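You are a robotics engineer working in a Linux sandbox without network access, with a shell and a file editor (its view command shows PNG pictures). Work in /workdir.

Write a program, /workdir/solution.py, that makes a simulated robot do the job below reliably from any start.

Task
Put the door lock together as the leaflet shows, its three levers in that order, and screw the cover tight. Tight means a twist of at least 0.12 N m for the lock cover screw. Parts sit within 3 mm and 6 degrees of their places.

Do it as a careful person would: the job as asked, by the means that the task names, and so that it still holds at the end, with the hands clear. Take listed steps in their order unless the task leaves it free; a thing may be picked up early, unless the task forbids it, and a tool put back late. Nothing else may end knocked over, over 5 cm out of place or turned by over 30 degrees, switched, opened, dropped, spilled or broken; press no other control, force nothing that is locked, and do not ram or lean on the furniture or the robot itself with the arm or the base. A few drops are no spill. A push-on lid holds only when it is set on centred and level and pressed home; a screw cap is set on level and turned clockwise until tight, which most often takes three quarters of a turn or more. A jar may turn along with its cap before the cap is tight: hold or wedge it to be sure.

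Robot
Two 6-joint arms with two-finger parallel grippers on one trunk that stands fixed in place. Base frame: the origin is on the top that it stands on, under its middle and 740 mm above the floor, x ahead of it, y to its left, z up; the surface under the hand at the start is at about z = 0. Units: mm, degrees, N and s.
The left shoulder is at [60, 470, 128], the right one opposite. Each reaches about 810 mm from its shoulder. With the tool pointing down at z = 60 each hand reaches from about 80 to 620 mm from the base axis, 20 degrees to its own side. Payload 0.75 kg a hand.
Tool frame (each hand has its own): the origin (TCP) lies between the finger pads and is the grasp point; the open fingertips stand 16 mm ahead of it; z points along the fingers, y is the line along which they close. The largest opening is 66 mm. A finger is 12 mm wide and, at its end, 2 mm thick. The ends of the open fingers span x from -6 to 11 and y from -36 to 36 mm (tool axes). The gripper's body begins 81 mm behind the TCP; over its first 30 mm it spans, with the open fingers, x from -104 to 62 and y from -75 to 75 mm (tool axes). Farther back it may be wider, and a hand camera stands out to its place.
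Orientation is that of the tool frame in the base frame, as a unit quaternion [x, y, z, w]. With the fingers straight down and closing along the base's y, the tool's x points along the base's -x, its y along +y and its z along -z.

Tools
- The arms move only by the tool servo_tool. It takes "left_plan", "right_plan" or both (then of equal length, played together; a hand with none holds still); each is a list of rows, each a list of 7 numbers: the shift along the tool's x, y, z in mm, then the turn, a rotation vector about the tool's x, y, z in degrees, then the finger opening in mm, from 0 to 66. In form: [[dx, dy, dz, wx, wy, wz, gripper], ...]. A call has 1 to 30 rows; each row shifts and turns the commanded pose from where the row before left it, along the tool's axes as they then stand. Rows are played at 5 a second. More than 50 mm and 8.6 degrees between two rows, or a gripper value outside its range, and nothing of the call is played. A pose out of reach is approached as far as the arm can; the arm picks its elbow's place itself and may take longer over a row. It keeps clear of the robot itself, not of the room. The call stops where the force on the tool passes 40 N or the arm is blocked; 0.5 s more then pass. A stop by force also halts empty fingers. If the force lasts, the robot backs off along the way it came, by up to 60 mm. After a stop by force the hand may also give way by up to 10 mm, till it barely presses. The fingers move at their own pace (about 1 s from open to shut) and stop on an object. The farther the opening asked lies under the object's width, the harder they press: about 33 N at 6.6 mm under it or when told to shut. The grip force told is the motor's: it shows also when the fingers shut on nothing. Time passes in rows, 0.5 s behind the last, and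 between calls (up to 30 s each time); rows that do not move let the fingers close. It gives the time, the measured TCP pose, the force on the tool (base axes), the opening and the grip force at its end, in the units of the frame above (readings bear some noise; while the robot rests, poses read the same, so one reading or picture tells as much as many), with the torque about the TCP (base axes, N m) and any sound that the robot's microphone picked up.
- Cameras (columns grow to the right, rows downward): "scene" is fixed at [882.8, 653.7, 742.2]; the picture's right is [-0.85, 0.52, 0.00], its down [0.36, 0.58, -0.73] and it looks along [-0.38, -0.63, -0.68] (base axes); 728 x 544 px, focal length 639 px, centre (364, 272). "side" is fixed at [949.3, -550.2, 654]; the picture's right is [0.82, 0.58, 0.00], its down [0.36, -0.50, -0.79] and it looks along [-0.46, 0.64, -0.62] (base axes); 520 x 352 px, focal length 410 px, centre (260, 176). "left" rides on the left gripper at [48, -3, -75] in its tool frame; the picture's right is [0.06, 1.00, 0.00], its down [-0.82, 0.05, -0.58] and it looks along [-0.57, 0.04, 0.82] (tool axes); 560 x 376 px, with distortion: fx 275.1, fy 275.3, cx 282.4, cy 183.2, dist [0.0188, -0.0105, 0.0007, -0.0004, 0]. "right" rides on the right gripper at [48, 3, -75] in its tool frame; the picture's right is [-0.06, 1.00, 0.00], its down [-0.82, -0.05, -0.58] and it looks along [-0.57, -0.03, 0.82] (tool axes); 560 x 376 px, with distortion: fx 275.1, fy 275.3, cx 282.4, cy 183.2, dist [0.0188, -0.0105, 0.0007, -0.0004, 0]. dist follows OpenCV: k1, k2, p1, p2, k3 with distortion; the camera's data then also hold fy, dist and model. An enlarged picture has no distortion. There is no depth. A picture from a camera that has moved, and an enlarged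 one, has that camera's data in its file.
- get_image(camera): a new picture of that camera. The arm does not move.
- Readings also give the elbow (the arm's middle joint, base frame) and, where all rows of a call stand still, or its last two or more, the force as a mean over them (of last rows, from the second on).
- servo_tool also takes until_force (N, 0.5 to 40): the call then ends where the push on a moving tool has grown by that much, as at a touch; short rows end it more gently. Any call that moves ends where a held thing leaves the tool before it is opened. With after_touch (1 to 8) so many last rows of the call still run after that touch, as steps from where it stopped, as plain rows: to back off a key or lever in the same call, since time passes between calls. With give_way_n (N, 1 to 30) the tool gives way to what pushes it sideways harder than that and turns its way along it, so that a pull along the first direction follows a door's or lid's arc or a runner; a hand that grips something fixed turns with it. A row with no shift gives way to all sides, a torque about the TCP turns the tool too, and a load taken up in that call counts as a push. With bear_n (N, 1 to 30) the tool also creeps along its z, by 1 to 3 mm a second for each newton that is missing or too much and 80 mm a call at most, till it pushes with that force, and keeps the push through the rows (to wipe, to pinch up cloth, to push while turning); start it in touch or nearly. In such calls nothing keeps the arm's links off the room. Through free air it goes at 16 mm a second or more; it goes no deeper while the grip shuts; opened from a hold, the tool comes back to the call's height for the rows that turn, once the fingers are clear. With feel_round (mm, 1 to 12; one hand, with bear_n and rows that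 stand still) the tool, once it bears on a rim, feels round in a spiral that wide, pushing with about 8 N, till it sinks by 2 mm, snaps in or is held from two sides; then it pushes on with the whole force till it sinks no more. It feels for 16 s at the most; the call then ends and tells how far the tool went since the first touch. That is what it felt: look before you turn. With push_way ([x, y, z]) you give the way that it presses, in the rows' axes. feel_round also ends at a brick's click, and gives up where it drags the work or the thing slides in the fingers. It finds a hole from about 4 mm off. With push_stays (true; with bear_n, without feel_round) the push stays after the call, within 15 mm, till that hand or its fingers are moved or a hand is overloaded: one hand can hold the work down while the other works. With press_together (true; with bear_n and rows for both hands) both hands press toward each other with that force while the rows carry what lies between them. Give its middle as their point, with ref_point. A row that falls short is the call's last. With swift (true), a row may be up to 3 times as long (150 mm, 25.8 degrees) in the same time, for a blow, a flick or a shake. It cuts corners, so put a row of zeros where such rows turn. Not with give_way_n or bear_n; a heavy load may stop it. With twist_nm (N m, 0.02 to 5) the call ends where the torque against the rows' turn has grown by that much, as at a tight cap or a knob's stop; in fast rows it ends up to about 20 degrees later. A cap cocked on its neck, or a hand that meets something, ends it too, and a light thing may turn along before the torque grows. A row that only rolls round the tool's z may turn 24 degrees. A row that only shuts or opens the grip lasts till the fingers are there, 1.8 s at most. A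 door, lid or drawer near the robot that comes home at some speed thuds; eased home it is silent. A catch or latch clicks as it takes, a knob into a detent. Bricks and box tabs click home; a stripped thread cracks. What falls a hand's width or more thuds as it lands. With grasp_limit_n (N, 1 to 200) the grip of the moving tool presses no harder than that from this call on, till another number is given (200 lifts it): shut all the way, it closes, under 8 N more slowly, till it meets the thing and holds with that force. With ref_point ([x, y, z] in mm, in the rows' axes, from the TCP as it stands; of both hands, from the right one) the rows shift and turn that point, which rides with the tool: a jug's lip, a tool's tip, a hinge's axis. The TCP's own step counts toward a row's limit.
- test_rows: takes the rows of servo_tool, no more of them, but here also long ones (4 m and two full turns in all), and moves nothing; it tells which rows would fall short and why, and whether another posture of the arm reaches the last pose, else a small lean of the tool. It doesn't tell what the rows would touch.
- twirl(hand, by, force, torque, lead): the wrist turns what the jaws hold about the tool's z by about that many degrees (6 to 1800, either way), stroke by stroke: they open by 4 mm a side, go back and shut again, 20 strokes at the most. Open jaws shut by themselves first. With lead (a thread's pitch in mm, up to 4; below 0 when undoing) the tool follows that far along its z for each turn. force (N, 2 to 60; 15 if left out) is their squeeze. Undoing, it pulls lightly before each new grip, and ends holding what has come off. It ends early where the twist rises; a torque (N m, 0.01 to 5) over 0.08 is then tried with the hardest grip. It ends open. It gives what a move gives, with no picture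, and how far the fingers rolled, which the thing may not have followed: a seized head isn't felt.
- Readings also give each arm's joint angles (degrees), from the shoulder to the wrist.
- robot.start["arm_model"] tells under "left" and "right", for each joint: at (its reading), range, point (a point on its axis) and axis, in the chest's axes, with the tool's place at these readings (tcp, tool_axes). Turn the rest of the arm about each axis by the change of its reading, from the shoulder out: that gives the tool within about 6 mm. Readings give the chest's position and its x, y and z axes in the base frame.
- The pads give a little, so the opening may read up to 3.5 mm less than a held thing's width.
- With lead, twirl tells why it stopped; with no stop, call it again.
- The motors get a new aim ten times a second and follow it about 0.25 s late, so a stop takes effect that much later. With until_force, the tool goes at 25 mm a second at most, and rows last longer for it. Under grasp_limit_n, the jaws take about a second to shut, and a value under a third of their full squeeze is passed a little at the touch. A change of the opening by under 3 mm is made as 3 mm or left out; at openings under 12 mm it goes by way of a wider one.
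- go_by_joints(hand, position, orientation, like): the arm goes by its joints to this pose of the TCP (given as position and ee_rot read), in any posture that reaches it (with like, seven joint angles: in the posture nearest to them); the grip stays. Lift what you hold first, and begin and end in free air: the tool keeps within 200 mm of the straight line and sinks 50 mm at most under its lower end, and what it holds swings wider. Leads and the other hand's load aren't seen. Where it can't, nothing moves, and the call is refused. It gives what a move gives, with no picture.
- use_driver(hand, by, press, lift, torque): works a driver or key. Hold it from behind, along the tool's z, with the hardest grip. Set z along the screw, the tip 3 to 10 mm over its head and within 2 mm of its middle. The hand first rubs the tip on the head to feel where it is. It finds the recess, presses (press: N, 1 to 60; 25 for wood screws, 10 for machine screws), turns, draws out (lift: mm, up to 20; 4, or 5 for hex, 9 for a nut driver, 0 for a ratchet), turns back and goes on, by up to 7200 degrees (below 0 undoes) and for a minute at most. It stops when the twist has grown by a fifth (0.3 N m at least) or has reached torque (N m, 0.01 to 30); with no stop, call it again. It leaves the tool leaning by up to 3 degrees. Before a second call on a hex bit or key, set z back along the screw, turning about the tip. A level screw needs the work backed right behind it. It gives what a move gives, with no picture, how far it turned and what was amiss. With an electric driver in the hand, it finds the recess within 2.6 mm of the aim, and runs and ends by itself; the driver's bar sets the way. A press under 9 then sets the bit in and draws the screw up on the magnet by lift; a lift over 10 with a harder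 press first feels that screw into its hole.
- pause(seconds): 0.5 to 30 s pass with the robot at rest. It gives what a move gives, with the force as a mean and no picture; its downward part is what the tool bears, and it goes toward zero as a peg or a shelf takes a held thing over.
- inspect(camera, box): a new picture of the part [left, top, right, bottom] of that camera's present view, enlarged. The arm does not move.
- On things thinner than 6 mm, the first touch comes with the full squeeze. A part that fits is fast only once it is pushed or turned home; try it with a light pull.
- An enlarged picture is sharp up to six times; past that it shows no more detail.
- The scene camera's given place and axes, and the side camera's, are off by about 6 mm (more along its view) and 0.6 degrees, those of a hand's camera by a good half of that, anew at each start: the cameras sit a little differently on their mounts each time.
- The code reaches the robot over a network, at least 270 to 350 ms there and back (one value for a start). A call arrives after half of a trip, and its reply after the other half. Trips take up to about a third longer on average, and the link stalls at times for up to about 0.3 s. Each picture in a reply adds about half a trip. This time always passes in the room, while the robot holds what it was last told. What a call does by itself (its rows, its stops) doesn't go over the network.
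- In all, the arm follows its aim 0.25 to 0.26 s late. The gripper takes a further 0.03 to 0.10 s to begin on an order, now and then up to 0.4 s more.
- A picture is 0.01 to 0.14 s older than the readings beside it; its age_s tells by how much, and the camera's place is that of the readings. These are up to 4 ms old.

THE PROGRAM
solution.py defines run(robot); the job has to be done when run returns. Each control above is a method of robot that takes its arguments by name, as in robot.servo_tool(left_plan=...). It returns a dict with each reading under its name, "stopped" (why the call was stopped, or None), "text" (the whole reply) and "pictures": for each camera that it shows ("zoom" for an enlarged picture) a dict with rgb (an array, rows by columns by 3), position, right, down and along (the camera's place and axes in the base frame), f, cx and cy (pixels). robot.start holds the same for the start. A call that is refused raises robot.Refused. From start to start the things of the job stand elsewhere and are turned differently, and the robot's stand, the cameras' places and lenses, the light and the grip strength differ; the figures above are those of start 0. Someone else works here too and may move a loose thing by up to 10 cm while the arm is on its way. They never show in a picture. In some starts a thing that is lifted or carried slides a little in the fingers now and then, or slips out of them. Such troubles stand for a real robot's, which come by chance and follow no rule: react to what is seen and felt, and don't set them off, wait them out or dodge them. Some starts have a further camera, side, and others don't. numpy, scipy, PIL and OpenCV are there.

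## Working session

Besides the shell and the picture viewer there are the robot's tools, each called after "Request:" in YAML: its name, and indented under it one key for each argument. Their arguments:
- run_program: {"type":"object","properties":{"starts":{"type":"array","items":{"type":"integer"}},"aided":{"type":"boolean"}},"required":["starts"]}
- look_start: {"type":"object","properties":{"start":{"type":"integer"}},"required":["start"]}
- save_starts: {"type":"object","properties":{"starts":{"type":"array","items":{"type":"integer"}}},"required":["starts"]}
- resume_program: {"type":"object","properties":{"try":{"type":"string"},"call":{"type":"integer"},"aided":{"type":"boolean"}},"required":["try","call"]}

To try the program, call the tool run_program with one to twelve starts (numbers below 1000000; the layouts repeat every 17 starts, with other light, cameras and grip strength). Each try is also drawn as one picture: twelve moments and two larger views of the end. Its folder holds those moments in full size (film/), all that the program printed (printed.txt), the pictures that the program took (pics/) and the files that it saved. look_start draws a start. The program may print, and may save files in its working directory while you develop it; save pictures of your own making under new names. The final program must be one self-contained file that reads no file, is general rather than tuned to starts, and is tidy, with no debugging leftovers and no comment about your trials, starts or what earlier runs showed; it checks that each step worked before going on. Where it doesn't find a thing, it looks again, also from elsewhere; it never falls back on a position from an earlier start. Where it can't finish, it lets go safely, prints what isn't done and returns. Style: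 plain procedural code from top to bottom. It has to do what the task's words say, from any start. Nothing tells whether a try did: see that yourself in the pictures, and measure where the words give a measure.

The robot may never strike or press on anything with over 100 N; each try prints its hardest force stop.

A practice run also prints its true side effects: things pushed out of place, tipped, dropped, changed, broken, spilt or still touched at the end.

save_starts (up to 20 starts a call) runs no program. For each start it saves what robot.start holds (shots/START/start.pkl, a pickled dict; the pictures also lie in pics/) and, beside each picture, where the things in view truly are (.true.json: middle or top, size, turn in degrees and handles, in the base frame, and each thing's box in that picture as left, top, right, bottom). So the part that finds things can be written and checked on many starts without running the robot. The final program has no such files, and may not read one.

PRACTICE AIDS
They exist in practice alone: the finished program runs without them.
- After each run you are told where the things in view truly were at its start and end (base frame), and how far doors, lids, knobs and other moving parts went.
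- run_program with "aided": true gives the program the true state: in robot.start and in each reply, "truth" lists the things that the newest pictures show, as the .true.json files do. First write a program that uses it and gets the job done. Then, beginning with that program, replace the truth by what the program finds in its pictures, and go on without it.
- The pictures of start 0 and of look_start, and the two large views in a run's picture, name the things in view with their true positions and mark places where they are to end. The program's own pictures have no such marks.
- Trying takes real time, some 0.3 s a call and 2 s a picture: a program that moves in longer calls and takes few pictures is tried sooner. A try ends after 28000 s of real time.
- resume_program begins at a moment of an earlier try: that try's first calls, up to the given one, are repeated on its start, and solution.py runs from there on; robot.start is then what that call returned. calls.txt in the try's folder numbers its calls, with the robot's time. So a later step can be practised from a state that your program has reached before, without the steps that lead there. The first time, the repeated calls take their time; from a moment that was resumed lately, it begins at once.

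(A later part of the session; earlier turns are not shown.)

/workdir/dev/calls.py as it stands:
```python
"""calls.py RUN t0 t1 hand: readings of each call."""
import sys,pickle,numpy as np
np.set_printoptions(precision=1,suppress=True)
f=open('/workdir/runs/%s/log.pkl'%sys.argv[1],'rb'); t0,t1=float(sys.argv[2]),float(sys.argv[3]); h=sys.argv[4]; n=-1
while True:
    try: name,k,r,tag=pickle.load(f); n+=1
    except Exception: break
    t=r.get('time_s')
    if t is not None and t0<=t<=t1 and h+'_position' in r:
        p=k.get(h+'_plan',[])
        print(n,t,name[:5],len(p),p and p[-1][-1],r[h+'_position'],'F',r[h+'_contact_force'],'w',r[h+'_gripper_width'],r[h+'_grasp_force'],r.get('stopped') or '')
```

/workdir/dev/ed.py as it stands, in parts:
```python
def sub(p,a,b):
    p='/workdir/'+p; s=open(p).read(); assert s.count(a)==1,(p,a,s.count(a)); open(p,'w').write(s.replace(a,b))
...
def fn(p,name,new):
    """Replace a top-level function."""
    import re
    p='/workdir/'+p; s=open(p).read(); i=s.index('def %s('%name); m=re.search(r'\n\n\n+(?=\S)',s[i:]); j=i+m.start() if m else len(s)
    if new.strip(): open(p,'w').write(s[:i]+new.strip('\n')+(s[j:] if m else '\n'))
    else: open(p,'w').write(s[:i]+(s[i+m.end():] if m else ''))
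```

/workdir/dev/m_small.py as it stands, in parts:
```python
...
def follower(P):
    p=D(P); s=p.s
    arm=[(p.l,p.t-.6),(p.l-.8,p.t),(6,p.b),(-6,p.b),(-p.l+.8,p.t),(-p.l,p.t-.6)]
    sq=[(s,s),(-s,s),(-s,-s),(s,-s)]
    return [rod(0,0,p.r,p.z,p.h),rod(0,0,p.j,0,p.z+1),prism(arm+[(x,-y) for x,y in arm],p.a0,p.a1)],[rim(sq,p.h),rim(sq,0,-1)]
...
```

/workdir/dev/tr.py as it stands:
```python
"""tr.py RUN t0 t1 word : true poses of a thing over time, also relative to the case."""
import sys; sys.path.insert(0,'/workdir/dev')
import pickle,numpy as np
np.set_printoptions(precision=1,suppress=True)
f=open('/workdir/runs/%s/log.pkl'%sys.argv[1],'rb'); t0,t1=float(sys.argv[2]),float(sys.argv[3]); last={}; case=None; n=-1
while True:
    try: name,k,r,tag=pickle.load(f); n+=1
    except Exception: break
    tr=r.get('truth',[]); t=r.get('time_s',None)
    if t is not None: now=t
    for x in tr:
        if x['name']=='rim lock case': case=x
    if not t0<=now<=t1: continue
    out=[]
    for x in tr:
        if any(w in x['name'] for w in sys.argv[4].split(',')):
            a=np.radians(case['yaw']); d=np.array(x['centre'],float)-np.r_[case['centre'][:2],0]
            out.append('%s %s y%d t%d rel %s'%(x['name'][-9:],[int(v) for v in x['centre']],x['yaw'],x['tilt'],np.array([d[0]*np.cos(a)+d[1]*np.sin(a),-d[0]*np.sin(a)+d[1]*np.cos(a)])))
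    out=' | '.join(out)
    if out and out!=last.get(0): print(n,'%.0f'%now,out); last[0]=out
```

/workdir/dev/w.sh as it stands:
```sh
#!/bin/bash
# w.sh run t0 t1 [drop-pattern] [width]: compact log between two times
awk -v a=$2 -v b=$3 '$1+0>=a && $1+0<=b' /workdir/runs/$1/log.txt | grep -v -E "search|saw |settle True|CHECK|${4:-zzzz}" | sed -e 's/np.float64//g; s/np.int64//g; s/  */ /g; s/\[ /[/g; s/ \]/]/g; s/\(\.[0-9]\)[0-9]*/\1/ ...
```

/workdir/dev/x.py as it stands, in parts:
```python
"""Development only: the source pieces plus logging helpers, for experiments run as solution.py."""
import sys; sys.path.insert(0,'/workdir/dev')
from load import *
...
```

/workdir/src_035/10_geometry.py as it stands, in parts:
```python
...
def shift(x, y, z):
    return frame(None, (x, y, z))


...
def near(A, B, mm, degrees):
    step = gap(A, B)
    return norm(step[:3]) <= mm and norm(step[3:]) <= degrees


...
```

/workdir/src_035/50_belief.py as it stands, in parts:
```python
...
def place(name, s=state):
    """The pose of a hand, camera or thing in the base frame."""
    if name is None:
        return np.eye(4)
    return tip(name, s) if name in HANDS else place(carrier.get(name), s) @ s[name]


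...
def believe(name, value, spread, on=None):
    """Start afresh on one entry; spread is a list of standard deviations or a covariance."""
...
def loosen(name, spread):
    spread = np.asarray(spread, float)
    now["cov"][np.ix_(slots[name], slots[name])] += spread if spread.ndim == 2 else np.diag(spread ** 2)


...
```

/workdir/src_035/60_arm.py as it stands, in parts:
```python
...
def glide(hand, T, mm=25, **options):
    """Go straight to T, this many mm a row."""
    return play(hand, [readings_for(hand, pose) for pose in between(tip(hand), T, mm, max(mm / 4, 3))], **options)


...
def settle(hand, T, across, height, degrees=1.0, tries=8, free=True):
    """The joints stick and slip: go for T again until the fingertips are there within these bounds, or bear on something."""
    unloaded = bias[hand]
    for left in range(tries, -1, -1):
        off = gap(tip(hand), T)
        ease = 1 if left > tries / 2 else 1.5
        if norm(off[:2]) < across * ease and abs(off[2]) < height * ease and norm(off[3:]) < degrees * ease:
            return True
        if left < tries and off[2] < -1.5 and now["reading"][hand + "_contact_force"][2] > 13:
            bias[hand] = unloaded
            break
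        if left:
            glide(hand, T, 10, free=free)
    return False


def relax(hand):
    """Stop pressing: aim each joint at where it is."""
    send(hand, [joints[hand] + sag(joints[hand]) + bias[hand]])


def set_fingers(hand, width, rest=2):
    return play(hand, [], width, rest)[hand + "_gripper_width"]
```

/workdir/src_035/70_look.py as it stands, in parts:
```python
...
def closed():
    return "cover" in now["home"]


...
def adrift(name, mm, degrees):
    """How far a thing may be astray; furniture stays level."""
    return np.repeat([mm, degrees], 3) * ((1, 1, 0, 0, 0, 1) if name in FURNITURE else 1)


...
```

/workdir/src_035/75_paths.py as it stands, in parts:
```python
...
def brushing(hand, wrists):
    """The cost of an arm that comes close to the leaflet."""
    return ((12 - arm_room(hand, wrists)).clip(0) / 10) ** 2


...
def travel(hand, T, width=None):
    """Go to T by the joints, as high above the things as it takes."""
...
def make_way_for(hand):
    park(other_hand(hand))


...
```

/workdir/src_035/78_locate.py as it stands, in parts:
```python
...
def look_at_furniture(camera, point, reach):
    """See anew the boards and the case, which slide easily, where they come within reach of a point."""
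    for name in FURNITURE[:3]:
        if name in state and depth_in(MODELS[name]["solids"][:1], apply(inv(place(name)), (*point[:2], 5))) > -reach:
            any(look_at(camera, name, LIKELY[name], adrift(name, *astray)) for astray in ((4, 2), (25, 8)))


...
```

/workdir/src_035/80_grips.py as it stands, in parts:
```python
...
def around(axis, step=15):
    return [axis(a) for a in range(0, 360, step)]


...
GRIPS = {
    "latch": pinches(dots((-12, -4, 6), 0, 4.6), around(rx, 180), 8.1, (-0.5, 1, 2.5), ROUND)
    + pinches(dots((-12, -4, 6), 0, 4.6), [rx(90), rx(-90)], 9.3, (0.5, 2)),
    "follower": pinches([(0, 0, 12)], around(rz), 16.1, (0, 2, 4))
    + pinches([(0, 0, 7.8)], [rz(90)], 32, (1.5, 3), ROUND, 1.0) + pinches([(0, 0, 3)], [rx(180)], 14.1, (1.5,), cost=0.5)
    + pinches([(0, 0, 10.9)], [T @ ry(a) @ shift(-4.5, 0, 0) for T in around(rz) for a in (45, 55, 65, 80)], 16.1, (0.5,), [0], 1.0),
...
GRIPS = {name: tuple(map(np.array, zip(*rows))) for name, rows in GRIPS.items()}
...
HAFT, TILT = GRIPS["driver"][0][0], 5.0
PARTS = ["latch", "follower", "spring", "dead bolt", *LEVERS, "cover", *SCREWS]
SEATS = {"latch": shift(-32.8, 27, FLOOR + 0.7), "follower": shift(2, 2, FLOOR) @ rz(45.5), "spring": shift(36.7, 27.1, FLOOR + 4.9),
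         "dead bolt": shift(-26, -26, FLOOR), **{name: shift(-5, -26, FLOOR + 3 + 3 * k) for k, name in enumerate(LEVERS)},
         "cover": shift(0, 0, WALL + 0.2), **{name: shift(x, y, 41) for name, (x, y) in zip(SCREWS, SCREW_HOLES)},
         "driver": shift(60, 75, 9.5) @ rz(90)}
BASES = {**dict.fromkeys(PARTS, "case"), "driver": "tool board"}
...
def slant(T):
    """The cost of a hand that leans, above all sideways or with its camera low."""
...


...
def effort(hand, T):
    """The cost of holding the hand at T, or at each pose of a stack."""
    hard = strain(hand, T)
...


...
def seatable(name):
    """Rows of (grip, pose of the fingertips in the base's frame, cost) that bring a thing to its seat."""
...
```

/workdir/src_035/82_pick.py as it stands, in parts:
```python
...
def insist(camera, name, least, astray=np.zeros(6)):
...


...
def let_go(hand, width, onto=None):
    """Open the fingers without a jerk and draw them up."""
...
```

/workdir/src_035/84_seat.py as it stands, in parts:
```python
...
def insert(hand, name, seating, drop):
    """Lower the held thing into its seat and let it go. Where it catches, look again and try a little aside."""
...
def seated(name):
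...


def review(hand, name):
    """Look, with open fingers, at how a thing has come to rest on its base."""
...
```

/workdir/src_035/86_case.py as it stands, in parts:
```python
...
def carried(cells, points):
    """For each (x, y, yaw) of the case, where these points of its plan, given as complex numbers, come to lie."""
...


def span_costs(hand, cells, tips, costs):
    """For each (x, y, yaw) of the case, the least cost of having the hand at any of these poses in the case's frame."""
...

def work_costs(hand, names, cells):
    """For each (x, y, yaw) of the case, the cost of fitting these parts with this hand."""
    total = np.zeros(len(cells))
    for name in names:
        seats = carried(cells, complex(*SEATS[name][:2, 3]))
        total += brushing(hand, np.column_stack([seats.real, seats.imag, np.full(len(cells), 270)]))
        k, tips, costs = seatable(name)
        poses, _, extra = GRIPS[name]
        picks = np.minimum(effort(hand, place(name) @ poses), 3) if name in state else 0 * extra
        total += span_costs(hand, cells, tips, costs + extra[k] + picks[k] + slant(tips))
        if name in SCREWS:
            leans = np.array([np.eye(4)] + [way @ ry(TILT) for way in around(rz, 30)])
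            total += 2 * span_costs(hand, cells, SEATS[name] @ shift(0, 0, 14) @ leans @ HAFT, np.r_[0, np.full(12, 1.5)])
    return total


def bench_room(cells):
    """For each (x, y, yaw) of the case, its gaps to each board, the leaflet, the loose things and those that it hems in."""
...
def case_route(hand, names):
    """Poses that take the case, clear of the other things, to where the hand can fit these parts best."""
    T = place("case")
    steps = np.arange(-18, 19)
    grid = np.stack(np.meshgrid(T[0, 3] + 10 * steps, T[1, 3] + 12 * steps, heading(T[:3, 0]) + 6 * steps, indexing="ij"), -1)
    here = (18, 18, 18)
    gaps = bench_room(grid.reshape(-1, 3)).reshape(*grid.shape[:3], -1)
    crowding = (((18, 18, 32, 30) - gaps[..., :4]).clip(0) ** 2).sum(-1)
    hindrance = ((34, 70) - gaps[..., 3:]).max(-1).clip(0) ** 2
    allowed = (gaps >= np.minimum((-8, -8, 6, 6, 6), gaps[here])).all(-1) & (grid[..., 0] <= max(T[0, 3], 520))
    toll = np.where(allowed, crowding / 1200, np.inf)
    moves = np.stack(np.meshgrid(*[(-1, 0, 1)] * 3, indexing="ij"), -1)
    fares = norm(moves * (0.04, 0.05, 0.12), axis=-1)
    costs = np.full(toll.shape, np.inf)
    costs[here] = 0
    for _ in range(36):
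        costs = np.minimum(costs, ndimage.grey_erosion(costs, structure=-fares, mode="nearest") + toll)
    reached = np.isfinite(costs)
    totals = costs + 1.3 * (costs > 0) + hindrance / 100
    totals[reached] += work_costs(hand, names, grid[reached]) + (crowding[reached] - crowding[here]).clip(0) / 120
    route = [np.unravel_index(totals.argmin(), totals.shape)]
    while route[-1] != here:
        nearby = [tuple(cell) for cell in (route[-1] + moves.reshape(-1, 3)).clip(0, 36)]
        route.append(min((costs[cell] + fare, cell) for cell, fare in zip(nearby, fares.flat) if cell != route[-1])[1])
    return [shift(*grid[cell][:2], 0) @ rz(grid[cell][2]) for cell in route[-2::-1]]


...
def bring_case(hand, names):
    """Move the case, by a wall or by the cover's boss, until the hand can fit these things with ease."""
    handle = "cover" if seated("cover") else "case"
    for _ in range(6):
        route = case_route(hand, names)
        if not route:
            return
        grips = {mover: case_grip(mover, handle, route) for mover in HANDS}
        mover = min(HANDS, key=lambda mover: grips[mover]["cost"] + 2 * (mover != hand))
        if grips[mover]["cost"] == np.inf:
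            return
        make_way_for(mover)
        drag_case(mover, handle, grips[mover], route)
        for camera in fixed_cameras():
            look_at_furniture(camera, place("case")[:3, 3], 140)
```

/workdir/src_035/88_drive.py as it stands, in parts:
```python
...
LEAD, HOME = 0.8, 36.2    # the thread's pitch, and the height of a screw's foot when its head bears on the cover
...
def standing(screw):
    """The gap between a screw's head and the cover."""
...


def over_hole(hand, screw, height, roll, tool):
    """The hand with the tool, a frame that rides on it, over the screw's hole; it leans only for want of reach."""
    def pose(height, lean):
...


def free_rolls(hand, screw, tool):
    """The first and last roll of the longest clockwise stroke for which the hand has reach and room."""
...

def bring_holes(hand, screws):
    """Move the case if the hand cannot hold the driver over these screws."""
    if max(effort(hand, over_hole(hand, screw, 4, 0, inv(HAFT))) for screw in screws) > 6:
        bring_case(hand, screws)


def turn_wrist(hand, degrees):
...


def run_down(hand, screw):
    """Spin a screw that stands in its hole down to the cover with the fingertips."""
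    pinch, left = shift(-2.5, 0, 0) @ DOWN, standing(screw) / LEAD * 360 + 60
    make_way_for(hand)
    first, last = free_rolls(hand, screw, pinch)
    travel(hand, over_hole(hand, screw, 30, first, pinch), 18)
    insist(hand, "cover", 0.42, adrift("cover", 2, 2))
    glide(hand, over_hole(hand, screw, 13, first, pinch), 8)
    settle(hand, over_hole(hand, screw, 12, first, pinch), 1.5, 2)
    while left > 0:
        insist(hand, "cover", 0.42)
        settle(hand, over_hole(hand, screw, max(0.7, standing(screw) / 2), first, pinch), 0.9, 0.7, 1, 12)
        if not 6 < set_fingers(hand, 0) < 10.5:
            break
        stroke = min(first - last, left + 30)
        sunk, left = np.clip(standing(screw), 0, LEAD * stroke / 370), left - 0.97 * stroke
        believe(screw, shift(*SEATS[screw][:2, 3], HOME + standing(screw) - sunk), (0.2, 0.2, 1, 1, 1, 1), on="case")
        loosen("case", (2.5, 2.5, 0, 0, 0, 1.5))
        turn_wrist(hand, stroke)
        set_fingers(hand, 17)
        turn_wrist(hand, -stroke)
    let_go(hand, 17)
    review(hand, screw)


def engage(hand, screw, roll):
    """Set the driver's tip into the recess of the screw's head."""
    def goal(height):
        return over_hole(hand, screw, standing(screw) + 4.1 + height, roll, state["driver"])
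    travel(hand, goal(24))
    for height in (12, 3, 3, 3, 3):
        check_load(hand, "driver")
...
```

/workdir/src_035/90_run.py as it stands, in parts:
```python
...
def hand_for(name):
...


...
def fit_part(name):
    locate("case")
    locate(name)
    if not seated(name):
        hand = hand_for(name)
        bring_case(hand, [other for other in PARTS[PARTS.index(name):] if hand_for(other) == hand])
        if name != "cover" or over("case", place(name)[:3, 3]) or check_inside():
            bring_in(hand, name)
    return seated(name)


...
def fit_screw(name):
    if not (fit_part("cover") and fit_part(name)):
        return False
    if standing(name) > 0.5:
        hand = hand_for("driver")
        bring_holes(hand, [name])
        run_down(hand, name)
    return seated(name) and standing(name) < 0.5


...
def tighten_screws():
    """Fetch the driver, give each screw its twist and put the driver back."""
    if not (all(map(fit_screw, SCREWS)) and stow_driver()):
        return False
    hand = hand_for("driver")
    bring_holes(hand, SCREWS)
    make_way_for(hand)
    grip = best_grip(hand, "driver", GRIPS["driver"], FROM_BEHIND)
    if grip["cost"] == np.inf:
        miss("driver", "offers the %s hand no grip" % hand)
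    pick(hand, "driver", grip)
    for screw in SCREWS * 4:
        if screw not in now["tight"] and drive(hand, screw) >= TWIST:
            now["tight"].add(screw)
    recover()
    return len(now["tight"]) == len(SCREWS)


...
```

```bash
cd /workdir; cat > /tmp/e.py <<'E'
import sys; sys.path.insert(0,'/workdir/dev')
from ed import *
sub('src/80_grips.py','shift(60, 75, 9.5) @ rz(90)','shift(60, 75, 9.5) @ rz(104)')
fn('src/88_drive.py','bring_holes','')
fn('src/88_drive.py','run_down','''
def run_down(hand, screw):
    """Spin a screw that stands in its hole down to the cover with the fingertips."""
    def goal(height):
        return over_hole(hand, screw, height, first, pinch)
    pinch, left = shift(-2.5, 0, 0) @ DOWN, standing(screw) / LEAD * 360 + 60
    make_way_for(hand)
    first, last = free_rolls(hand, screw, pinch)
    travel(hand, goal(30), 18)
    insist(hand, "cover", 0.42, adrift("cover", 2, 2))
    glide(hand, goal(13), 8)
    settle(hand, goal(12), 1.5, 2)
    while left > 0:
        insist(hand, "cover", 0.42)
        unloaded, low = bias[hand], goal(max(0.9, standing(screw) - 1.5))
        settle(hand, low, 0.9, 0.7, 1, 12)
        if norm(gap(tip(hand), low)[:2]) > 2.2 or not 6 < set_fingers(hand, 0) < 10.5:
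            break
        stroke = min(first - last, left + 30)
        sunk, left = np.clip(standing(screw), 0, LEAD * stroke / 370), left - 0.97 * stroke
        believe(screw, shift(*SEATS[screw][:2, 3], HOME + standing(screw) - sunk), (0.2, 0.2, 1, 1, 1, 1), on="case")
        loosen("case", (2.5, 2.5, 0, 0, 0, 1.5))
        turn_wrist(hand, stroke)
        set_fingers(hand, 17)
        # Fingertips that rubbed on the cover would walk off and catch on the head.
        bias[hand] = unloaded
        glide(hand, shift(0, 0, 5) @ tip(hand), 6, free=False)
        turn_wrist(hand, -stroke)
    let_go(hand, 17)
    review(hand, screw)
''')
fn('src/86_case.py','work_costs','''
def work_costs(hand, names, cells):
    """For each (x, y, yaw) of the case, the cost of fitting these parts with this hand."""
    total = np.zeros(len(cells))
    for name in names:
        seats = carried(cells, complex(*SEATS[name][:2, 3]))
        total += brushing(hand, np.column_stack([seats.real, seats.imag, np.full(len(cells), 270)]))
        if not seated(name):
            k, tips, costs = seatable(name)
            poses, _, extra = GRIPS[name]
            picks = np.minimum(effort(hand, place(name) @ poses), 3) if name in state else 0 * extra
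            total += span_costs(hand, cells, tips, costs + extra[k] + picks[k] + slant(tips))
        if name in SCREWS and hand == hand_for("driver"):
            leans = np.array([np.eye(4)] + [way @ ry(TILT) for way in around(rz, 30)])
            total += 2 * span_costs(hand, cells, SEATS[name] @ shift(0, 0, 14) @ leans @ HAFT, np.r_[0, np.full(12, 1.5)])
    return total
''')
sub('src/86_case.py','''    toll = np.where(allowed, crowding / 1200, np.inf)
''','''    # The closed case is moved by its round boss, which cannot turn it, and only where there is need: a jolt turns the follower.
    toll = np.where(allowed & ((steps == 0) | (not closed())), crowding / 1200, np.inf)
''')
sub('src/86_case.py','totals = costs + 1.3 * (costs > 0) + hindrance / 100','totals = costs + (5 if closed() else 1.3) * (costs > 0) + hindrance / 100')
sub('src/86_case.py','''    for _ in range(6):
        route = case_route(hand, names)
        if not route:
            return
''','''    for _ in range(6):
        start, route = place("case"), case_route(hand, names)
        if not route:
            return
''')
sub('src/86_case.py','''            look_at_furniture(camera, place("case")[:3, 3], 140)
''','''            look_at_furniture(camera, place("case")[:3, 3], 140)
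        if near(start, place("case"), 4, 3):
            return
''')
sub('src/90_run.py','''        bring_case(hand, [other for other in PARTS[PARTS.index(name):] if hand_for(other) == hand])
''','''        bring_case(hand, [other for other in PARTS[min(PARTS.index(name), 8):] if hand_for(other) == hand])
''')
sub('src/90_run.py','        bring_holes(hand, [name])\n','        bring_case(hand, SCREWS)\n')
sub('src/90_run.py','    bring_holes(hand, SCREWS)\n','    bring_case(hand, SCREWS)\n')
E
python /tmp/e.py; grep -n "bring_holes" -r src dev/*.py; bash dev/w.sh 035_start200 505 560 | head -60
```

```text
509 #67 follower right True 
511 #68 follower right True 
528 settle False calls 12 [-0.1 0.6 -1.6 0.1 0 -0.2]
529 !! send the right arm was stopped: stopped in row 1 (right hand): the force on the tool passed its limit at 49 N (the readings
529 !! send the right arm was stopped: stopped in row 1 (right hand): the force on the tool passed its limit at 49 N (the readings
529 !! play the right arm was stopped: stopped in row 1 (right hand): the force on the tool passed its limit at 49 N (the readings
529 !! grasp the right arm was stopped: stopped in row 1 (right hand): the force on the tool passed its limit at 49 N (the reading
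529 !! bring_in the right arm was stopped: stopped in row 1 (right hand): the force on the tool passed its limit at 49 N (the read
529 !! fit_part the right arm was stopped: stopped in row 1 (right hand): the force on the tool passed its limit at 49 N (the read
537 #69 follower right True 
537 best_grip right follower inf
537 best_grip right follower 11.4 w 16.1 31 lean 27 [1.1 -2 14.7]
537 best_grip right follower 11.4 w 16.1 31 lean 27 [1.1 -2 14.7]
537 best_grip right follower 11.4 w 16.1 31 lean 27 [1.1 -2 14.7]
537 best_grip right follower ROUGH 4.7 w 16.8 32 lean 0 [2 -6.9 7.6]
549 #70 follower right True 
552 #71 follower right True 
557 grasp right [358.5 -389.9 0.3] F [-0.1 -2.6 8.2] M [-0 -0 0] w 14 32.4 None
559 #72 follower right True 
559 put_plan follower cost 5 [404.6 -382.5 11.5 45. 90.]
559 PUT DOWN follower [404.6 -382.5 11.5 45. 90.]
```

```bash
cd /workdir; bash dev/w.sh 035_start200 380 510 "observe" | grep -v "#" | head -50; python dev/calls.py 035_start200 511 531 right | cut -c1-200; python dev/tr.py 035_start200 380 700 follower | cut -c1-200
```

```text
436 best_grip right follower inf
436 best_grip right follower 6.2 w 32 47 lean 31 [0. 2.6 6.3]
447 !! bring_in the follower is not where it was
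447 !! fit_part the follower is not where it was
447 LOCATE follower [411.1 -398.3 8.2]
496 best_grip right follower inf
496 best_grip right follower inf
496 best_grip right follower 12.1 w 32 41 lean 17 [-0. -1.5 7.8]
496 best_grip right follower 12.1 w 32 41 lean 17 [-0. -1.5 7.8]
293 511.6 servo 3 41.0 [345.2, -384.0, 37.9] F [0.0, 1.4, 2.3] w 40.8 0.0 
295 513.8 servo 4 41.0 [349.2, -386.2, 24.0] F [1.1, 0.5, 2.6] w 40.8 0.1 
296 515.0 servo 2 41.0 [350.0, -385.9, 22.1] F [-4.7, -0.5, 11.5] w 41.0 0.6 
297 516.1 servo 2 41.0 [350.0, -385.9, 22.1] F [-6.3, -1.7, 15.5] w 41.0 0.6 
298 517.4 servo 2 41.0 [350.0, -385.9, 22.1] F [-5.4, -1.8, 16.0] w 41.0 0.3 
299 518.5 servo 2 41.0 [350.0, -385.9, 22.1] F [-5.5, -1.5, 15.6] w 40.8 0.0 
300 519.7 servo 2 41.0 [350.0, -385.8, 22.1] F [-8.3, -2.4, 18.5] w 41.0 0.4 
301 520.9 servo 2 41.0 [350.0, -385.8, 22.1] F [-9.8, -3.4, 23.3] w 41.0 0.9 
302 522.1 servo 2 41.0 [350.1, -385.8, 22.1] F [-12.6, -3.9, 28.2] w 41.3 1.5 
303 523.3 servo 2 41.0 [350.1, -385.8, 22.1] F [-13.4, -4.1, 28.5] w 41.3 1.4 
304 524.5 servo 2 41.0 [350.1, -385.8, 22.1] F [-14.3, -3.4, 28.8] w 41.3 1.5 
305 525.7 servo 2 41.0 [350.2, -385.8, 22.1] F [-14.7, -4.8, 30.1] w 41.3 1.6 
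306 526.9 servo 2 41.0 [350.2, -385.8, 22.1] F [-15.2, -5.2, 31.8] w 41.6 2.2 
307 528.1 servo 2 41.0 [350.4, -385.7, 22.2] F [-22.3, -5.5, 30.8] w 42.1 3.5 
308 529.2 servo 1 0.0 [353.2, -384.8, 22.1] F [2.6, 0.9, -0.1] w 38.6 0.0 stopped in row 1 (right hand): the force on the tool passed its limit at 49 N (the readings are from after the stop); the comm
309 530.7 servo 2 0.0 [351.9, -385.4, 21.4] F [3.5, 1.5, 0.0] w 30.8 33.4 
243 383  follower [406, -391, 8] y0 t90 rel [  35.6 -360. ]
269 448  follower [351, -388, 8] y-7 t90 rel [ -19.5 -358.9]
308 529  follower [354, -386, 8] y-7 t90 rel [ -16.6 -356.8]
321 557  follower [354, -390, 8] y0 t90 rel [ -16.4 -360.8]
322 559  follower [354, -390, 44] y0 t90 rel [ -16.4 -360.8]
323 559  follower [354, -390, 45] y0 t90 rel [ -16.4 -360.8]
324 565  follower [406, -390, 34] y-135 t90 rel [  35.5 -359. ]
325 567  follower [406, -390, 14] y-135 t91 rel [  35.5 -359. ]
326 568  follower [406, -390, 10] y-135 t91 rel [  35.5 -359. ]
327 569  follower [405, -390, 10] y-135 t91 rel [  34.6 -359. ]
328 570  follower [405, -390, 8] y-135 t90 rel [  34.6 -359. ]
352 640  follower [406, -389, 8] y-135 t90 rel [  35.5 -358. ]
353 642  follower [406, -389, 45] y-135 t90 rel [  35.5 -358. ]
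355 647  follower [404, -388, 36] y-120 t20 rel [  33.5 -357. ]
356 649  follower [404, -390, 11] y-120 t20 rel [  33.6 -359. ]
357 650  follower [404, -390, 9] y-120 t19 rel [  33.6 -359. ]
358 651  follower [404, -391, 10] y-120 t19 rel [  33.6 -360. ]
359 652  follower [401, -389, 8] y-117 t0 rel [  30.5 -358.2]
374 677  follower [402, -388, 46] y-116 t0 rel [  31.5 -357.1]
376 682  follower [381, -27, 60] y-136 t1 rel [-2.1  2.9]
379 685  follower [386, -27, 46] y-137 t1 rel [2.9 3.1]
382 687  follower [384, -27, 42] y-137 t1 rel [0.9 3. ]
383 688  follower [385, -29, 42] y-136 t1 rel [2.  1.1]
384 690  follower [386, -27, 44] y-136 t1 rel [2.9 3.1]
387 693  follower [385, -29, 41] y-136 t1 rel [2.  1.1]
388 694  follower [384, -28, 44] y-136 t1 rel [0.9 2. ]
389 696  follower [385, -29, 40] y-137 t1 rel [2.  1.1]
390 697  follower [385, -28, 37] y-136 t1 rel [1.9 2.1]
391 698  follower [385, -28, 36] y-136 t1 rel [1.9 2.1]
```

```bash
cd /workdir; cat > /tmp/e.py <<'E'
import sys; sys.path.insert(0,'/workdir/dev')
from ed import *
sub('src/60_arm.py','''        if left < tries and off[2] < -1.5 and now["reading"][hand + "_contact_force"][2] > 13:
            bias[hand] = unloaded
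''','''        if left < tries and off[2] < 0 and now["reading"][hand + "_contact_force"][2] > np.interp(off[2], (-1.5, 0), (13, 20)):
            bias[hand] = unloaded
            relax(hand)
''')
E
python /tmp/e.py; bash dev/w.sh 035_start197 1560 1850 "drag step|sink" | cut -c1-150 | tail -60
```

```text
1687 DRAG right cover [441.8 64.2 16.1] -> [401.8 100.2 94.1] 13
1690 #429 cover right True 
1692 #430 cover right True 
1697 grasp right [446.3 67.7 49.9] F [-0.1 3.4 6.1] M [-0.1 0 -0.1] w 21.6 32.7 None
1700 #431 case scene True 
1702 #432 case scene True 
1704 #433 case scene True 
1706 #434 case scene True 
1711 #435 case right True 
1711 DRAGGED [441.6 64.1 16.2]
1711 #436 case scene True 
1711 best_grip left cover 10.3 w 22.2 37 lean 40 [0.1 0.1 5.9]
1711 best_grip right cover 8 w 22.2 37 lean 40 [4.5 2. 5.9]
1711 DRAG right cover [441.8 64.3 16.1] -> [401.8 100.3 94.1] 13
1715 #437 cover right True 
1717 #438 cover right True 
1722 grasp right [447 67.7 49.8] F [-0.7 2.1 5.9] M [-0.1 0 -0] w 21.6 32.9 None
1724 #439 case scene True 
1726 #440 case scene True 
1728 #441 case scene True 
1730 #442 case scene True 
1735 #443 case right True 
1735 DRAGGED [441.6 63.9 16.1]
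1735 #444 case scene True 
1749 #445 cover left True 
1751 #446 cover left True 
1769 stroke 310 w 7.8 z 55.1 [([411, 57, 44], 110, 0), ([501, 68, 54], 150, 7)] ([443, 64, 25], 16, 0)
1775 #447 cover left True 
1781 settle False calls 5 [1.3 5.6 -6.3 0.9 0.6 0.4]
1789 #448 case left True 
1789 #449 second screw left False share 0.2 len 1004
1789 !! review the second screw is not where it was
1789 !! run_down the second screw is not where it was
1789 !! fit_screw the second screw is not where it was
1789 LOCATE second screw [496.8 67.5 40.2]
1800 #450 case left True 
1800 #451 second screw left False share 0.4 len 454
1800 #452 second screw left False share 0.4 len 405
1800 #453 second screw left False share 0.5 len 425
1800 ENTER #454 second screw left [498 75.8 48.1 -137.4 76.3]
1800 best_grip left cover 10 w 22.2 37 lean 40 [0.7 -0.2 5.9]
1800 best_grip right cover 9.5 w 22.2 37 lean 40 [4.5 2. 5.9]
1800 DRAG left cover [441.8 64.2 16] -> [461.8 100.2 100] 14
1810 #455 cover left True 
1812 #456 cover left True 
1818 grasp left [442.7 64.3 50] F [-1.4 0.9 3.6] M [-0 -0.1 0] w 20.8 33.1 None
1821 #457 case scene True 
1823 #458 case scene True 
1825 #459 case scene True 
1827 #460 case scene True 
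1832 #461 case left True 
1832 DRAGGED [441.4 64.2 16]
1832 #462 case scene True 
1832 best_grip left cover 10 w 22.2 37 lean 40 [0.7 -0.2 5.9]
1832 best_grip right cover 9.5 w 22.2 37 lean 40 [4.5 2. 5.9]
1832 DRAG left cover [441.8 64.1 16] -> [461.8 100.1 100] 14
1836 #463 cover left True 
1838 #464 cover left True 
1846 grasp left [442.9 64.4 50.2] F [-0.8 0.5 3.1] M [-0 -0.1 0.2] w 20.8 32.7 None
1849 #465 case scene True 
```

```bash
cd /workdir; python - <<'E'
import sys; sys.path.insert(0,'/workdir/dev')
from ed import *
sub('src/88_drive.py','if norm(gap(tip(hand), low)[:2]) > 2.2 or not 6 < set_fingers(hand, 0) < 10.5:','if not (near(tip(hand), low, 2.6, 4) and 6 < set_fingers(hand, 0) < 10.5):')
E
grep -E "====|DRAG|!! fit" runs/035_start197/log.txt | sed -e 's/  */ /g' | cut -c1-130 | head -40; cat /tmp/t8.py | head -40
```

```text
 0.0 ==== 0 finding the parts real 0
 200.8 ==== 1 fitting the latch real 569
 228.6 DRAG right case [508.82 35.94 -39.65] -> [418.82 -24.06 2.35] 9
 264.9 DRAGGED [416.24 -26.67 5.61]
 320.3 ==== 2 fitting the follower real 737
 386.5 ==== 3 fitting the spring real 803
 483.2 ==== 4 fitting the dead bolt real 912
 539.3 ==== 5 fitting the brass lever real 973
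 589.0 ==== 6 fitting the blued lever real 1044
 637.3 ==== 7 fitting the copper lever real 1118
 693.8 ==== 8 fitting the cover real 1193
 693.8 DRAG right case [414.62 -27.33 5.72] -> [414.62 128.67 5.72] 13
 740.0 DRAGGED [419.45 106.79 6.05]
 750.3 DRAG left case [419.61 107.52 6.08] -> [419.61 131.52 6.08] 2
 777.8 DRAGGED [418.14 132.4 5.96]
 868.1 ==== 9 fitting the first screw real 1541
1119.8 ==== 10 fitting the second screw real 2168
1119.8 DRAG left cover [415.05 134.71 4.69] -> [385.05 98.71 94.69] 16
1154.3 DRAGGED [438.44 68.29 12.61]
1161.9 DRAG right cover [438.73 68.21 12.67] -> [388.73 92.21 90.67] 13
1194.3 DRAGGED [442.54 71.98 15.24]
1203.8 DRAG left cover [442.64 72.89 14.96] -> [392.64 96.89 92.96] 13
1229.5 DRAGGED [441.72 73.81 15.31]
1229.5 DRAG left cover [442.02 73.45 15.44] -> [402.02 97.45 93.44] 13
1255.5 DRAGGED [439.48 76.1 16.6 ]
1255.5 DRAG left cover [439.67 75.58 16.72] -> [399.67 99.58 94.72] 13
1280.6 DRAGGED [438.88 76.3 16.8 ]
1280.6 DRAG left cover [439.19 76.15 16.96] -> [399.19 100.15 94.96] 13
1305.6 DRAGGED [438.74 76.76 17.28]
1342.2 DRAG left cover [438.8 76.65 17.28] -> [408.8 100.65 95.28] 13
1371.8 DRAGGED [443.92 67.22 16.66]
1378.4 DRAG right cover [444.19 67.02 16.51] -> [394.19 91.02 94.51] 13
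1415.4 DRAGGED [443.55 65.92 16.97]
1415.4 DRAG right cover [443.63 66.57 16.67] -> [393.63 90.57 94.67] 13
1439.5 DRAGGED [443.31 65.88 16.96]
1439.5 DRAG right cover [443.27 66.39 16.8 ] -> [393.27 90.39 94.8 ] 13
1464.7 DRAGGED [442.7 65.22 17.34]
1464.7 DRAG right cover [442.76 65.62 17.05] -> [402.76 101.62 95.05] 13
1491.6 DRAGGED [442.55 64.99 17.05]
1491.6 DRAG right cover [442.87 65.41 16.91] -> [402.87 101.41 94.91] 13
import os,sys; os.chdir('/tmp'); sys.path.insert(0,'/workdir/dev')
import x; from x import *
x.log=lambda *a: None
class R: pass
f=lambda p:np.int32(np.c_[380-np.array(p)[:,1]*.6,(720-np.array(p)[:,0])*.6])
def poly(im,n,col,T=None): cv2.polylines(im,[cv2.convexHull(f(corners_of(n,T)))],True,col,1)
def go_to(hand,names,im,col):
    for _ in range(2):
        r=case_route(hand,names)
        if r: state['case']=r[-1]
    poly(im,'case',col)
    for s in SCREWS: cv2.circle(im,f([hole_of(s)])[0],3,col,-1)
ims=[]
for d in sys.argv[1:]:
    for t in TABLES: getattr(x._l,t).clear()
    now.clear(); restore(R(),d,'1'); im=np.full((450,600,3),255,np.uint8)
    for n in things(): poly(im,n,(150,150,150))
    for sh in ((60,470),(60,-470)): cv2.circle(im,f([sh])[0],int(555*.6),(0,160,0),1); cv2.circle(im,f([sh])[0],5,(0,160,0),-1)
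    go_to('right',PARTS[:7],im,(255,0,0))
    for p in PARTS[:7]:
        if p in state: believe(p,SEATS[p],np.ones(6),on='case')
    go_to('left',PARTS[7:],im,(0,0,255)); cv2.putText(im,d,(5,20),0,.6,(0,0,0),1); ims.append(im)
    T=facing_pose('left',hole_of(SCREWS[0],75),0,0); print(d,'strain',strain('left',T),'arm_room',arm_room('left',wrist_of(T)))
mont(ims,'/workdir/m1.png',2,600)
```

```bash
cd /workdir; for d in runs/035_start*; do echo "## ${d##*start}: $(grep -E '!! (fit_part|fit_screw|tighten_screws|stow_driver|survey|recover)' $d/log.txt | awk '!($1==p){print} {p=$1}' | sed -e 's/  */ /g; s/^ //; s/\.[0-9] !! [a-z_]* the//' | cut -c1-52 | tr '\n' '|')"; done
```

```text
## 188: 393 right arm was stopped: stopped in row 6 (right h|530 right arm was stopped: stopped in row 6 (right h|888 first screw is not where it was|970 first screw is not where it was|
## 193: 364 spring is not where it was|585 right arm was stopped: stopped in row 6 (right h|1325 left arm was stopped: stopped in row 15 (left h|
## 194: 
## 195: 
## 196: 998 left arm was stopped: stopped in row 13 (left ha|1031 fingers did not get hold of the second screw|1040 second screw is not where it was|
## 197: 1789 second screw is not where it was|2333 second screw is not where it was|
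## 198: 1304 second screw is not where it was|
## 199: 1111 left arm was stopped: stopped in row 15 (left h|
## 200: 447 follower is not where it was|529 right arm was stopped: stopped in row 1 (right h|1596 left arm was stopped: stopped in row 15 (left h|
## 201: 600 brass lever offers the left hand no grip|904 left arm was stopped: stopped in row 5 (left han|
## 202: 541 brass lever offers the right hand no grip|1140 case is not where it was|1202 case is not where it was|1227 first screw is not where it was|1259 fingers did not get hold of the first screw|1278 fingers did not get hold of the first screw|1305 left arm was stopped: stopped in row 4 (left ha|1338 left arm was stopped: stopped in row 8 (left ha|1368 left arm was stopped: stopped in row 7 (left ha|1385 fingers did not get hold of the first screw|1405 fingers did not get hold of the first screw|1431 left arm was stopped: stopped in row 4 (left ha|1464 left arm was stopped: stopped in row 3 (left ha|1515 fingers did not get hold of the first screw|1568 fingers did not get hold of the first screw|1600 left arm was stopped: stopped in row 4 (left ha|1630 first screw offers the left hand no grip|1933 first screw does not go down into its seat|2146 first screw does not go down into its seat|
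## 203: 1067 second screw lies otherwise than it seemed|1121 second screw offers the left hand no grip|1215 left arm was stopped: stopped in row 6 (left ha|
```

```bash
cd /workdir; cat src/83_regrasp.py src/72_find.py
```

```text
# ---------------------------------------------------------------- putting a thing down to take it anew

YAWS = np.array(around(rz))
# Pairs of an attitude in which a thing may be let go on the bench, and the one in which it then comes to rest.
TOPPLES = [(rx(roll), rx(0)) for roll in (0, -20, 20, -40, 40, -55, 55)] + [(ry(pitch), rx(0)) for pitch in (-20, 20, -68, 68, -76, 76)]
RESTS = {
    "follower": TOPPLES[:3] + [(rx(side * roll), rx(side * 90)) for side in (-1, 1) for roll in (90, 105)],
    "spring": [(T, T) for T in around(rx, 10)], "cover": TOPPLES[:1],
    "driver": [(rx(98) @ T, rx(98) @ T) for T in around(rz)],
    **dict.fromkeys(["latch", "dead bolt"], TOPPLES), **dict.fromkeys(LEVERS, TOPPLES + [(rx(180), rx(180))]),
    **dict.fromkeys(SCREWS, [(rx(tilt) @ T, rx(76) @ T) for T in around(rz, 10) for tilt in (56, 76, 110)])}
TOLL = 3.0


def gaps_on_bench(points, bodies):
    """How far these points, given as complex numbers, are from the footprints of the bodies; below zero within them."""
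    free = np.ones((900, 500), np.uint8)
    for corners in bodies:
        cv2.fillConvexPoly(free, cv2.convexHull((corners[:, :2] / 2 + (0, 450)).round().astype(np.int32)), 0)
    outer, inner = (2 * cv2.distanceTransform(mask, cv2.DIST_L2, 5).clip(0, 500) for mask in (free, 1 - free))
    return (outer - inner)[(points.imag / 2 + 450).round().astype(int).clip(0, 899), (points.real / 2).round().astype(int).clip(0, 499)]


def free_spot(hand, name):
    """A bare place on the bench or a board, near the thing, where the hand can lean in any direction."""
    ends, beyond = [place(board)[1, 3] for board in FURNITURE[1:3] if board in state], 255 - SIZES[name] / 2
    points = (np.arange(280, 571, 10)[:, None] + 1j * np.arange(min(ends) - beyond, max(ends) + beyond, 10)).ravel()
    others = [corners_of(other) for other in things() if other != name and carrier[other] not in HANDS]
    tall = [corners for corners in others if corners[:, 2].max() > 40]
    costs = ((SIZES[name] + 30 - gaps_on_bench(points, others)).clip(0) * 8 + (150 - gaps_on_bench(points, tall)).clip(0)
             + np.abs(np.abs(points - complex(*shoulder[hand][:2, 3])) - 360) + 0.2 * np.abs(points - complex(*place(name)[:2, 3])))
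    return shift(points[costs.argmin()].real, points[costs.argmin()].imag, 0)


def on_bench(name, attitude):
    T = attitude @ shift(*-MIDDLES[name])
    return shift(0, 0, -corners_of(name, T)[:, 2].min()) @ T


def footing(name, attitude, spot):
    """Where a thing in this attitude is put down, and how far the fingers can go below it there.

    An upturned lever goes on the follower's ring, where fingers that lean enough to turn it over can take it."""
    if name in LEVERS and attitude[2, 2] < -0.9:
        return place("parts board") @ shift(55, -30, 13.5), 4.5
    return spot, 0.0


def spot_costs(hand, name, spot, attitude, grips, widths):
    """The cost, by yaw and grip, of holding a thing on the spot; and by grip, how high it has to be for the fingers' sake."""
    tips, (spot, below) = on_bench(name, attitude) @ grips, footing(name, attitude, spot)
    drops = (0.8 - below - tips[:, 2, 3] + 5 * np.abs(tips[:, 2, 0]) + (widths / 2 + 5) * np.abs(tips[:, 2, 1])).clip(0)
    costs, good = np.full((len(YAWS), len(grips)), np.inf), (slant(tips) < 7) & (drops < 7)
    costs[:, good] = effort(hand, spot @ YAWS[:, None] @ tips[good])
    return costs, drops


def put_costs(hand, name, spot, later, grips, widths):
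    """By way of resting: the cost of putting a thing down, by yaw and grip; of taking it again, by yaw; and the drops."""
    poses, spans, extra = GRIPS[name]
    useful, rows = np.isfinite(later), []
    for attitude, rest in RESTS[name]:
        (costs, drops), again = spot_costs(hand, name, spot, attitude, grips, widths), np.zeros((len(YAWS), 1))
        if np.isfinite(costs).any():
            again, lifts = spot_costs(hand, name, spot, rest, poses[useful], spans[useful])
            again = (again + (extra + later)[useful] + np.where(lifts > 0, np.inf, 0)).min(1, initial=np.inf, keepdims=True)
        rows.append((costs + TOLL + drops / 3 + norm(gap(attitude, rest)) / 40, again, drops))
    return tuple(map(np.array, zip(*rows)))


def detour_costs(hand, name, spot, later):
    """What each grip costs afterwards, if the thing may be put down once more on its way."""
    costs, again, _ = put_costs(hand, name, spot, later, *GRIPS[name][:2])
    return np.minimum(later, (costs + again).min((0, 1)))


def put_plan(hand, name, spot, later):
    """The cost and pose of the best way to put down a thing as it lies in the fingers."""
    grip, scene, best = inv(state[name]), surroundings(name), (np.inf, None)
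    costs, again, drops = (table[..., 0] for table in put_costs(hand, name, spot, later, grip[None], np.array([width_of(hand)])))
    totals = costs + again
    for yaw in np.argsort(totals.min(0)):
        for way in np.argsort(totals[:, yaw])[:4]:
            T, rest = (footing(name, attitude, spot)[0] @ YAWS[yaw] @ on_bench(name, attitude) for attitude in RESTS[name][way])
            T = shift(0, 0, drops[way] + 0.5) @ T
            if totals[way, yaw] < best[0] - 0.7 and room(gripper(width_of(hand) + 6), shift(0, 0, 4) @ T @ grip, scene) > 3:
                cost = costs[way, yaw] + best_grip(hand, name, GRIPS[name], later, shift(0, 0, 0.3) @ rest)["cost"]
                best = min(best, (cost, T), key=lambda item: item[0])
                break
    return best


def put_down(hand, name, T):
    """Set the held thing on the bench at T, and see where it comes to rest."""
    goal = T @ inv(state[name])
    travel(hand, shift(0, 0, 25) @ goal)
    glide(hand, shift(0, 0, 3) @ goal, 8)
    settle(hand, goal, 5, 1, 3, free=False)
    let_go(hand, width_of(hand) + 8)
    now["missed"][name] = place(name)[:3, 3]


def rake(hand, name):
    """Draw a thing that offers no grip toward open ground, with the shut fingertips on top of it."""
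    model, T, scene = MODELS[name], place(name), surroundings(name)
    rise = apply(T, model["bodies"][0].mean(0)) + np.outer(np.arange(0, 40, 0.5), UP)
    top = rise[np.argmax(depth_in(model["solids"], apply(inv(T), rise)) < 0)]
    skin, ways = apply(T, model["skin"]), np.exp(1j * np.radians(np.arange(0, 360, 15)))
    bodies = [apply(pose, body) for other, pose, _ in scene for body in other["bodies"]]
    bodies = [body for body in bodies if body[:, 2].max() > skin[:, 2].min() + 2]
    gaps = sum(gaps_on_bench(skin[:, :2] @ (1, 1j) + mm * ways[:, None], bodies).min(1).clip(0, 30) for mm in (8, 20, 35))
    pull = shift(35 * ways[gaps.argmax()].real, 35 * ways[gaps.argmax()].imag, 0)
    poses = np.array([facing_pose(hand, top, lean, roll) for lean in (0, 15, 30) for roll in range(-135, 180, 45)])
    costs = effort(hand, poses) + [tightness(min(room(gripper(0), end @ pose, scene) for end in (np.eye(4), pull))) for pose in poses]
    if costs.min() < np.inf:
        start = poses[costs.argmin()]
        set_fingers(hand, 0)
        travel(hand, backed(start, 30))
        glide(hand, backed(start, 5), 8)
        settle(hand, backed(start, 3), 1.5, 1)
        glide(hand, backed(start, -6), 2, free=False)
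        glide(hand, pull @ backed(start, -6), 4, free=False)
        let_go(hand, 0)
    miss(name, "offers the %s hand no grip" % hand)
# ---------------------------------------------------------------- finding things

SURE, LIKELY = 0.68, {"leaflet": 0.5, "parts board": 0.36, "tool board": 0.36, "case": 0.45}
HEIGHTS = {"case": 25, "parts board": 9, "tool board": 9, "leaflet": 0}


def lying(name, point, attitude, yaw):
    """A thing in this attitude with its middle over the point."""
    if name in HEIGHTS:
        return shift(*point[:2], 0) @ rz(yaw)
    return shift(*point) @ rz(yaw) @ attitude @ shift(*-MIDDLES[name])


def known_parts(name):
    """The placed models of the things that may be mistaken for this one."""
    return [(MODELS[other], place(other)) for other in things() if other not in FURNITURE[:3] and name not in chain(other)
            and not (closed() and other in PARTS[:8])]


def riders_of(name, T):
    return [(MODELS[other], T @ state[other]) for other in things() if carrier[other] == name]


def spots(name, view, middle, reach):
    """Places within reach of middle that look most like the thing, the best first."""
    if name == "leaflet":
        return [np.array([middle[0], y, 0]) for y in (0, 80, -80, 160, -160)]
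    middle, grain = np.r_[middle[:2], HEIGHTS.get(name, 13)], float(np.clip(SIZES[name] / 20, 1.2, 6))
    flat = flatten(view, middle, reach + SIZES[name], grain, known_parts(name))
    poses = [lying(name, middle, ATTITUDES[name][0][0], yaw) for yaw in range(0, 360, 20 if name in SCREWS else 10)]
    found = sweep(flat, name, poses, reach, 40, False)
    points = [(score, shift(*apply(T, MIDDLES[name])[:2], middle[2])) for score, T in found]
    points = [T[:3, 3] for _, T in distinct(points, 10 if SIZES[name] < 16 else 6, 8 + 0.3 * SIZES[name], 1)]
    higher = [on_plane(view, project(view, point), 50 if closed() else 36) for point in points]
    return [high if name not in HEIGHTS and over("case", high) else low for low, high in zip(points, higher)]


def height_of(name, T):
    """How far a thing at T is above the bench, the furniture or the closed case."""
    grounds = [other for other in FURNITURE[:3] + ["cover"] * closed() if other in state]
    return room(MODELS[name], T, [(MODELS[other], place(other), radius_of(other)) for other in grounds])


def rested(name, T, eye):
    """T slid down the line of sight until the thing rests."""
    ray = unit(apply(T, MIDDLES[name]) - eye)
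    T = shift(*ray * (60 - corners_of(name, T)[:, 2].min()) / ray[2]) @ T
    for _ in range(9):
        T = shift(*ray * height_of(name, T)) @ T
    return T


def rated(name, view, T, spread, prior):
    """Fit a thing from T: its score, pose and information."""
    share, length, T, info = fit_thing(name, T, view, prior, spread, neighbours(name, T), T)
    boundless = dict(view, blinds=[], centre=view["centre"] + 5000, size=view["size"] + 10000)
    full = edge_geometry(MODELS[name], T, boundless, showing(MODELS[name], T, boundless, riders_of(name, T)))[3].sum()
    score = share * (0.4 + 0.6 * painted(name, T, view)) * min(1, 0.3 + length / max(full, 1))
    if SIZES[name] < 16:
        score -= 0.12 * (over("case", T[:3, 3]) and not closed())
        score -= any(apart(MODELS[name], T, *other, 0) < -2.5 for other in known_parts(name))
    return score, T, info


def first_spread(name, resting):
    return np.array((25, 25, 0.2, 0.05, 0.05, 8) if name in FURNITURE else (8, 8, 1 if resting else 4, 15, 15, 15))


def search(name, view, point, attitudes):
    """The best fit of a thing near the point, in any of these attitudes and at any turn."""
    size, eye = SIZES[name], view["pose"][:3, 3]
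    grain, reach = float(np.clip(size / 36, 0.45, 3.5)), min(8 + 0.35 * size, 45)
    flat = flatten(view, point, 1.15 * size + reach, grain, known_parts(name))
    yaws = np.arange(76, 105, 4) if name == "leaflet" else np.arange(0, 360, max(np.degrees(3 * grain / size), 4))
    if name == "case" and closed():
        yaws = yaws[np.abs(wrap(yaws - heading(place(name)[:3, 0]))) < 80]
    poses = [lying(name, point, attitude, yaw) for attitude in attitudes for yaw in yaws]
    loose, firm = (np.diag(1.0 / first_spread(name, resting) ** 2) for resting in (False, True))
    starts = [T if name in HEIGHTS else rested(name, T, eye) for _, T in sweep(flat, name, poses, reach, 14 if name in SCREWS else 6)]
    best = max((rated(name, view, T, 2 * grain, loose) for T in starts), key=lambda item: item[0])
    resting = best if name in HEIGHTS else rated(name, view, rested(name, best[1], eye), grain, firm)
    return resting if resting[0] > best[0] - 0.08 or height_of(name, best[1]) < -2 else best


def find_with(name, camera, middle, reach):
    """Look for a thing around middle with one camera, and enter it if it is there."""
    size, results = SIZES[name], []
    wide = zoom(camera, np.r_[middle[:2], HEIGHTS.get(name, 13)] + fence(reach, reach, 0), size if name == "leaflet" else size / 2)
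    points = [point for point in spots(name, wide, middle, reach)
              if not any(norm(point[:2] - other[:2]) < 12 for other in now["mistaken"].get(name, []))]
    for point in points:
        view = wide if name == "leaflet" else zoom(camera, point, 14 + 1.35 * size)
        results.append((*search(name, view, point, ATTITUDES[name][0]), view, point))
        if results[-1][0] > SURE:
            break
    results.sort(key=lambda item: -item[0])
    for *_, view, point in results[:3]:
        if len(ATTITUDES[name]) > 1 and max(item[0] for item in results) < SURE:
            results.append((*search(name, view, point, ATTITUDES[name][1]), view, point))
    score, T, info, view, _ = max(results, key=lambda item: item[0], default=(0,) * 5)
    if score < LIKELY.get(name, 0.55):
        return False
    enter(name, view, T, info)
    return True


def enter(name, view, T, info):
    """Take a thing to be where a search found it. The brass lever is the same either way up."""
    if name == "brass lever" and T[2, 2] < 0:
        T = T @ shift(0, 0, 3) @ rx(180)
    believe(name, T, first_spread(name, False))
    accept(name, view, T, info)


def zones_for(name):
    """The middles of the bench's parts, beginning where the thing is expected."""
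    if name == "leaflet":
        return [np.array([180, 0, 0])]
    side = 0 if name == "case" else 1 if name in ("tool board", "driver", "cover", *SCREWS) else -1
    zones = np.vstack([dots(475, (-540, -270, 0, 300, 580), 0), dots(250, (-340, 380), 0)])
    return sorted(zones, key=lambda zone: norm(zone[:2] - (475, 280 * side)))


def fixed_cameras():
    return [camera for camera in now["lenses"] if camera not in HANDS]


def find_from_afar(name, zones):
    return any(find_with(name, camera, middle, 190) for middle in zones for camera in fixed_cameras())
```

```bash
cd /workdir; for d in runs/035_start*; do grep -E '!! send' $d/log.txt | sed -e "s/  */ /g; s/^/${d##*start}/; s/!! send the//; s/arm was stopped: stopped in//" | cut -c1-140; done | grep -v "^202"
```

```text
188 393.9  right  row 6 (right hand): the held thing left the tool; the commanded pose is now the measured one
188 393.9  right  row 6 (right hand): the held thing left the tool; the commanded pose is now the measured one
188 530.9  right  row 6 (right hand): the held thing left the tool; the commanded pose is now the measured one
188 530.9  right  row 6 (right hand): the held thing left the tool; the commanded pose is now the measured one
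193 585.5  right  row 6 (right hand): the held thing left the tool; the commanded pose is now the measured one
193 585.5  right  row 6 (right hand): the held thing left the tool; the commanded pose is now the measured one
1931325.4  left  row 15 (left hand): the held thing left the tool; the commanded pose is now the measured one
1931325.4  left  row 15 (left hand): the held thing left the tool; the commanded pose is now the measured one
196 998.5  left  row 13 (left hand): the held thing left the tool; the commanded pose is now the measured one
196 998.5  left  row 13 (left hand): the held thing left the tool; the commanded pose is now the measured one
1991111.5  left  row 15 (left hand): the held thing left the tool; the commanded pose is now the measured one
1991111.5  left  row 15 (left hand): the held thing left the tool; the commanded pose is now the measured one
200 529.2  right  row 1 (right hand): the force on the tool passed its limit at 49 N (the readings are from after the stop); the commanded p
200 529.2  right  row 1 (right hand): the force on the tool passed its limit at 49 N (the readings are from after the stop); the commanded p
2001596.2  left  row 15 (left hand): the held thing left the tool; the commanded pose is now the measured one
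2001596.2  left  row 15 (left hand): the held thing left the tool; the commanded pose is now the measured one
201 904.9  left  row 5 (left hand): the held thing left the tool; the commanded pose is now the measured one
201 904.9  left  row 5 (left hand): the held thing left the tool; the commanded pose is now the measured one
2031215.6  left  row 6 (left hand): the held thing left the tool; the commanded pose is now the measured one
2031215.6  left  row 6 (left hand): the held thing left the tool; the commanded pose is now the measured one
```

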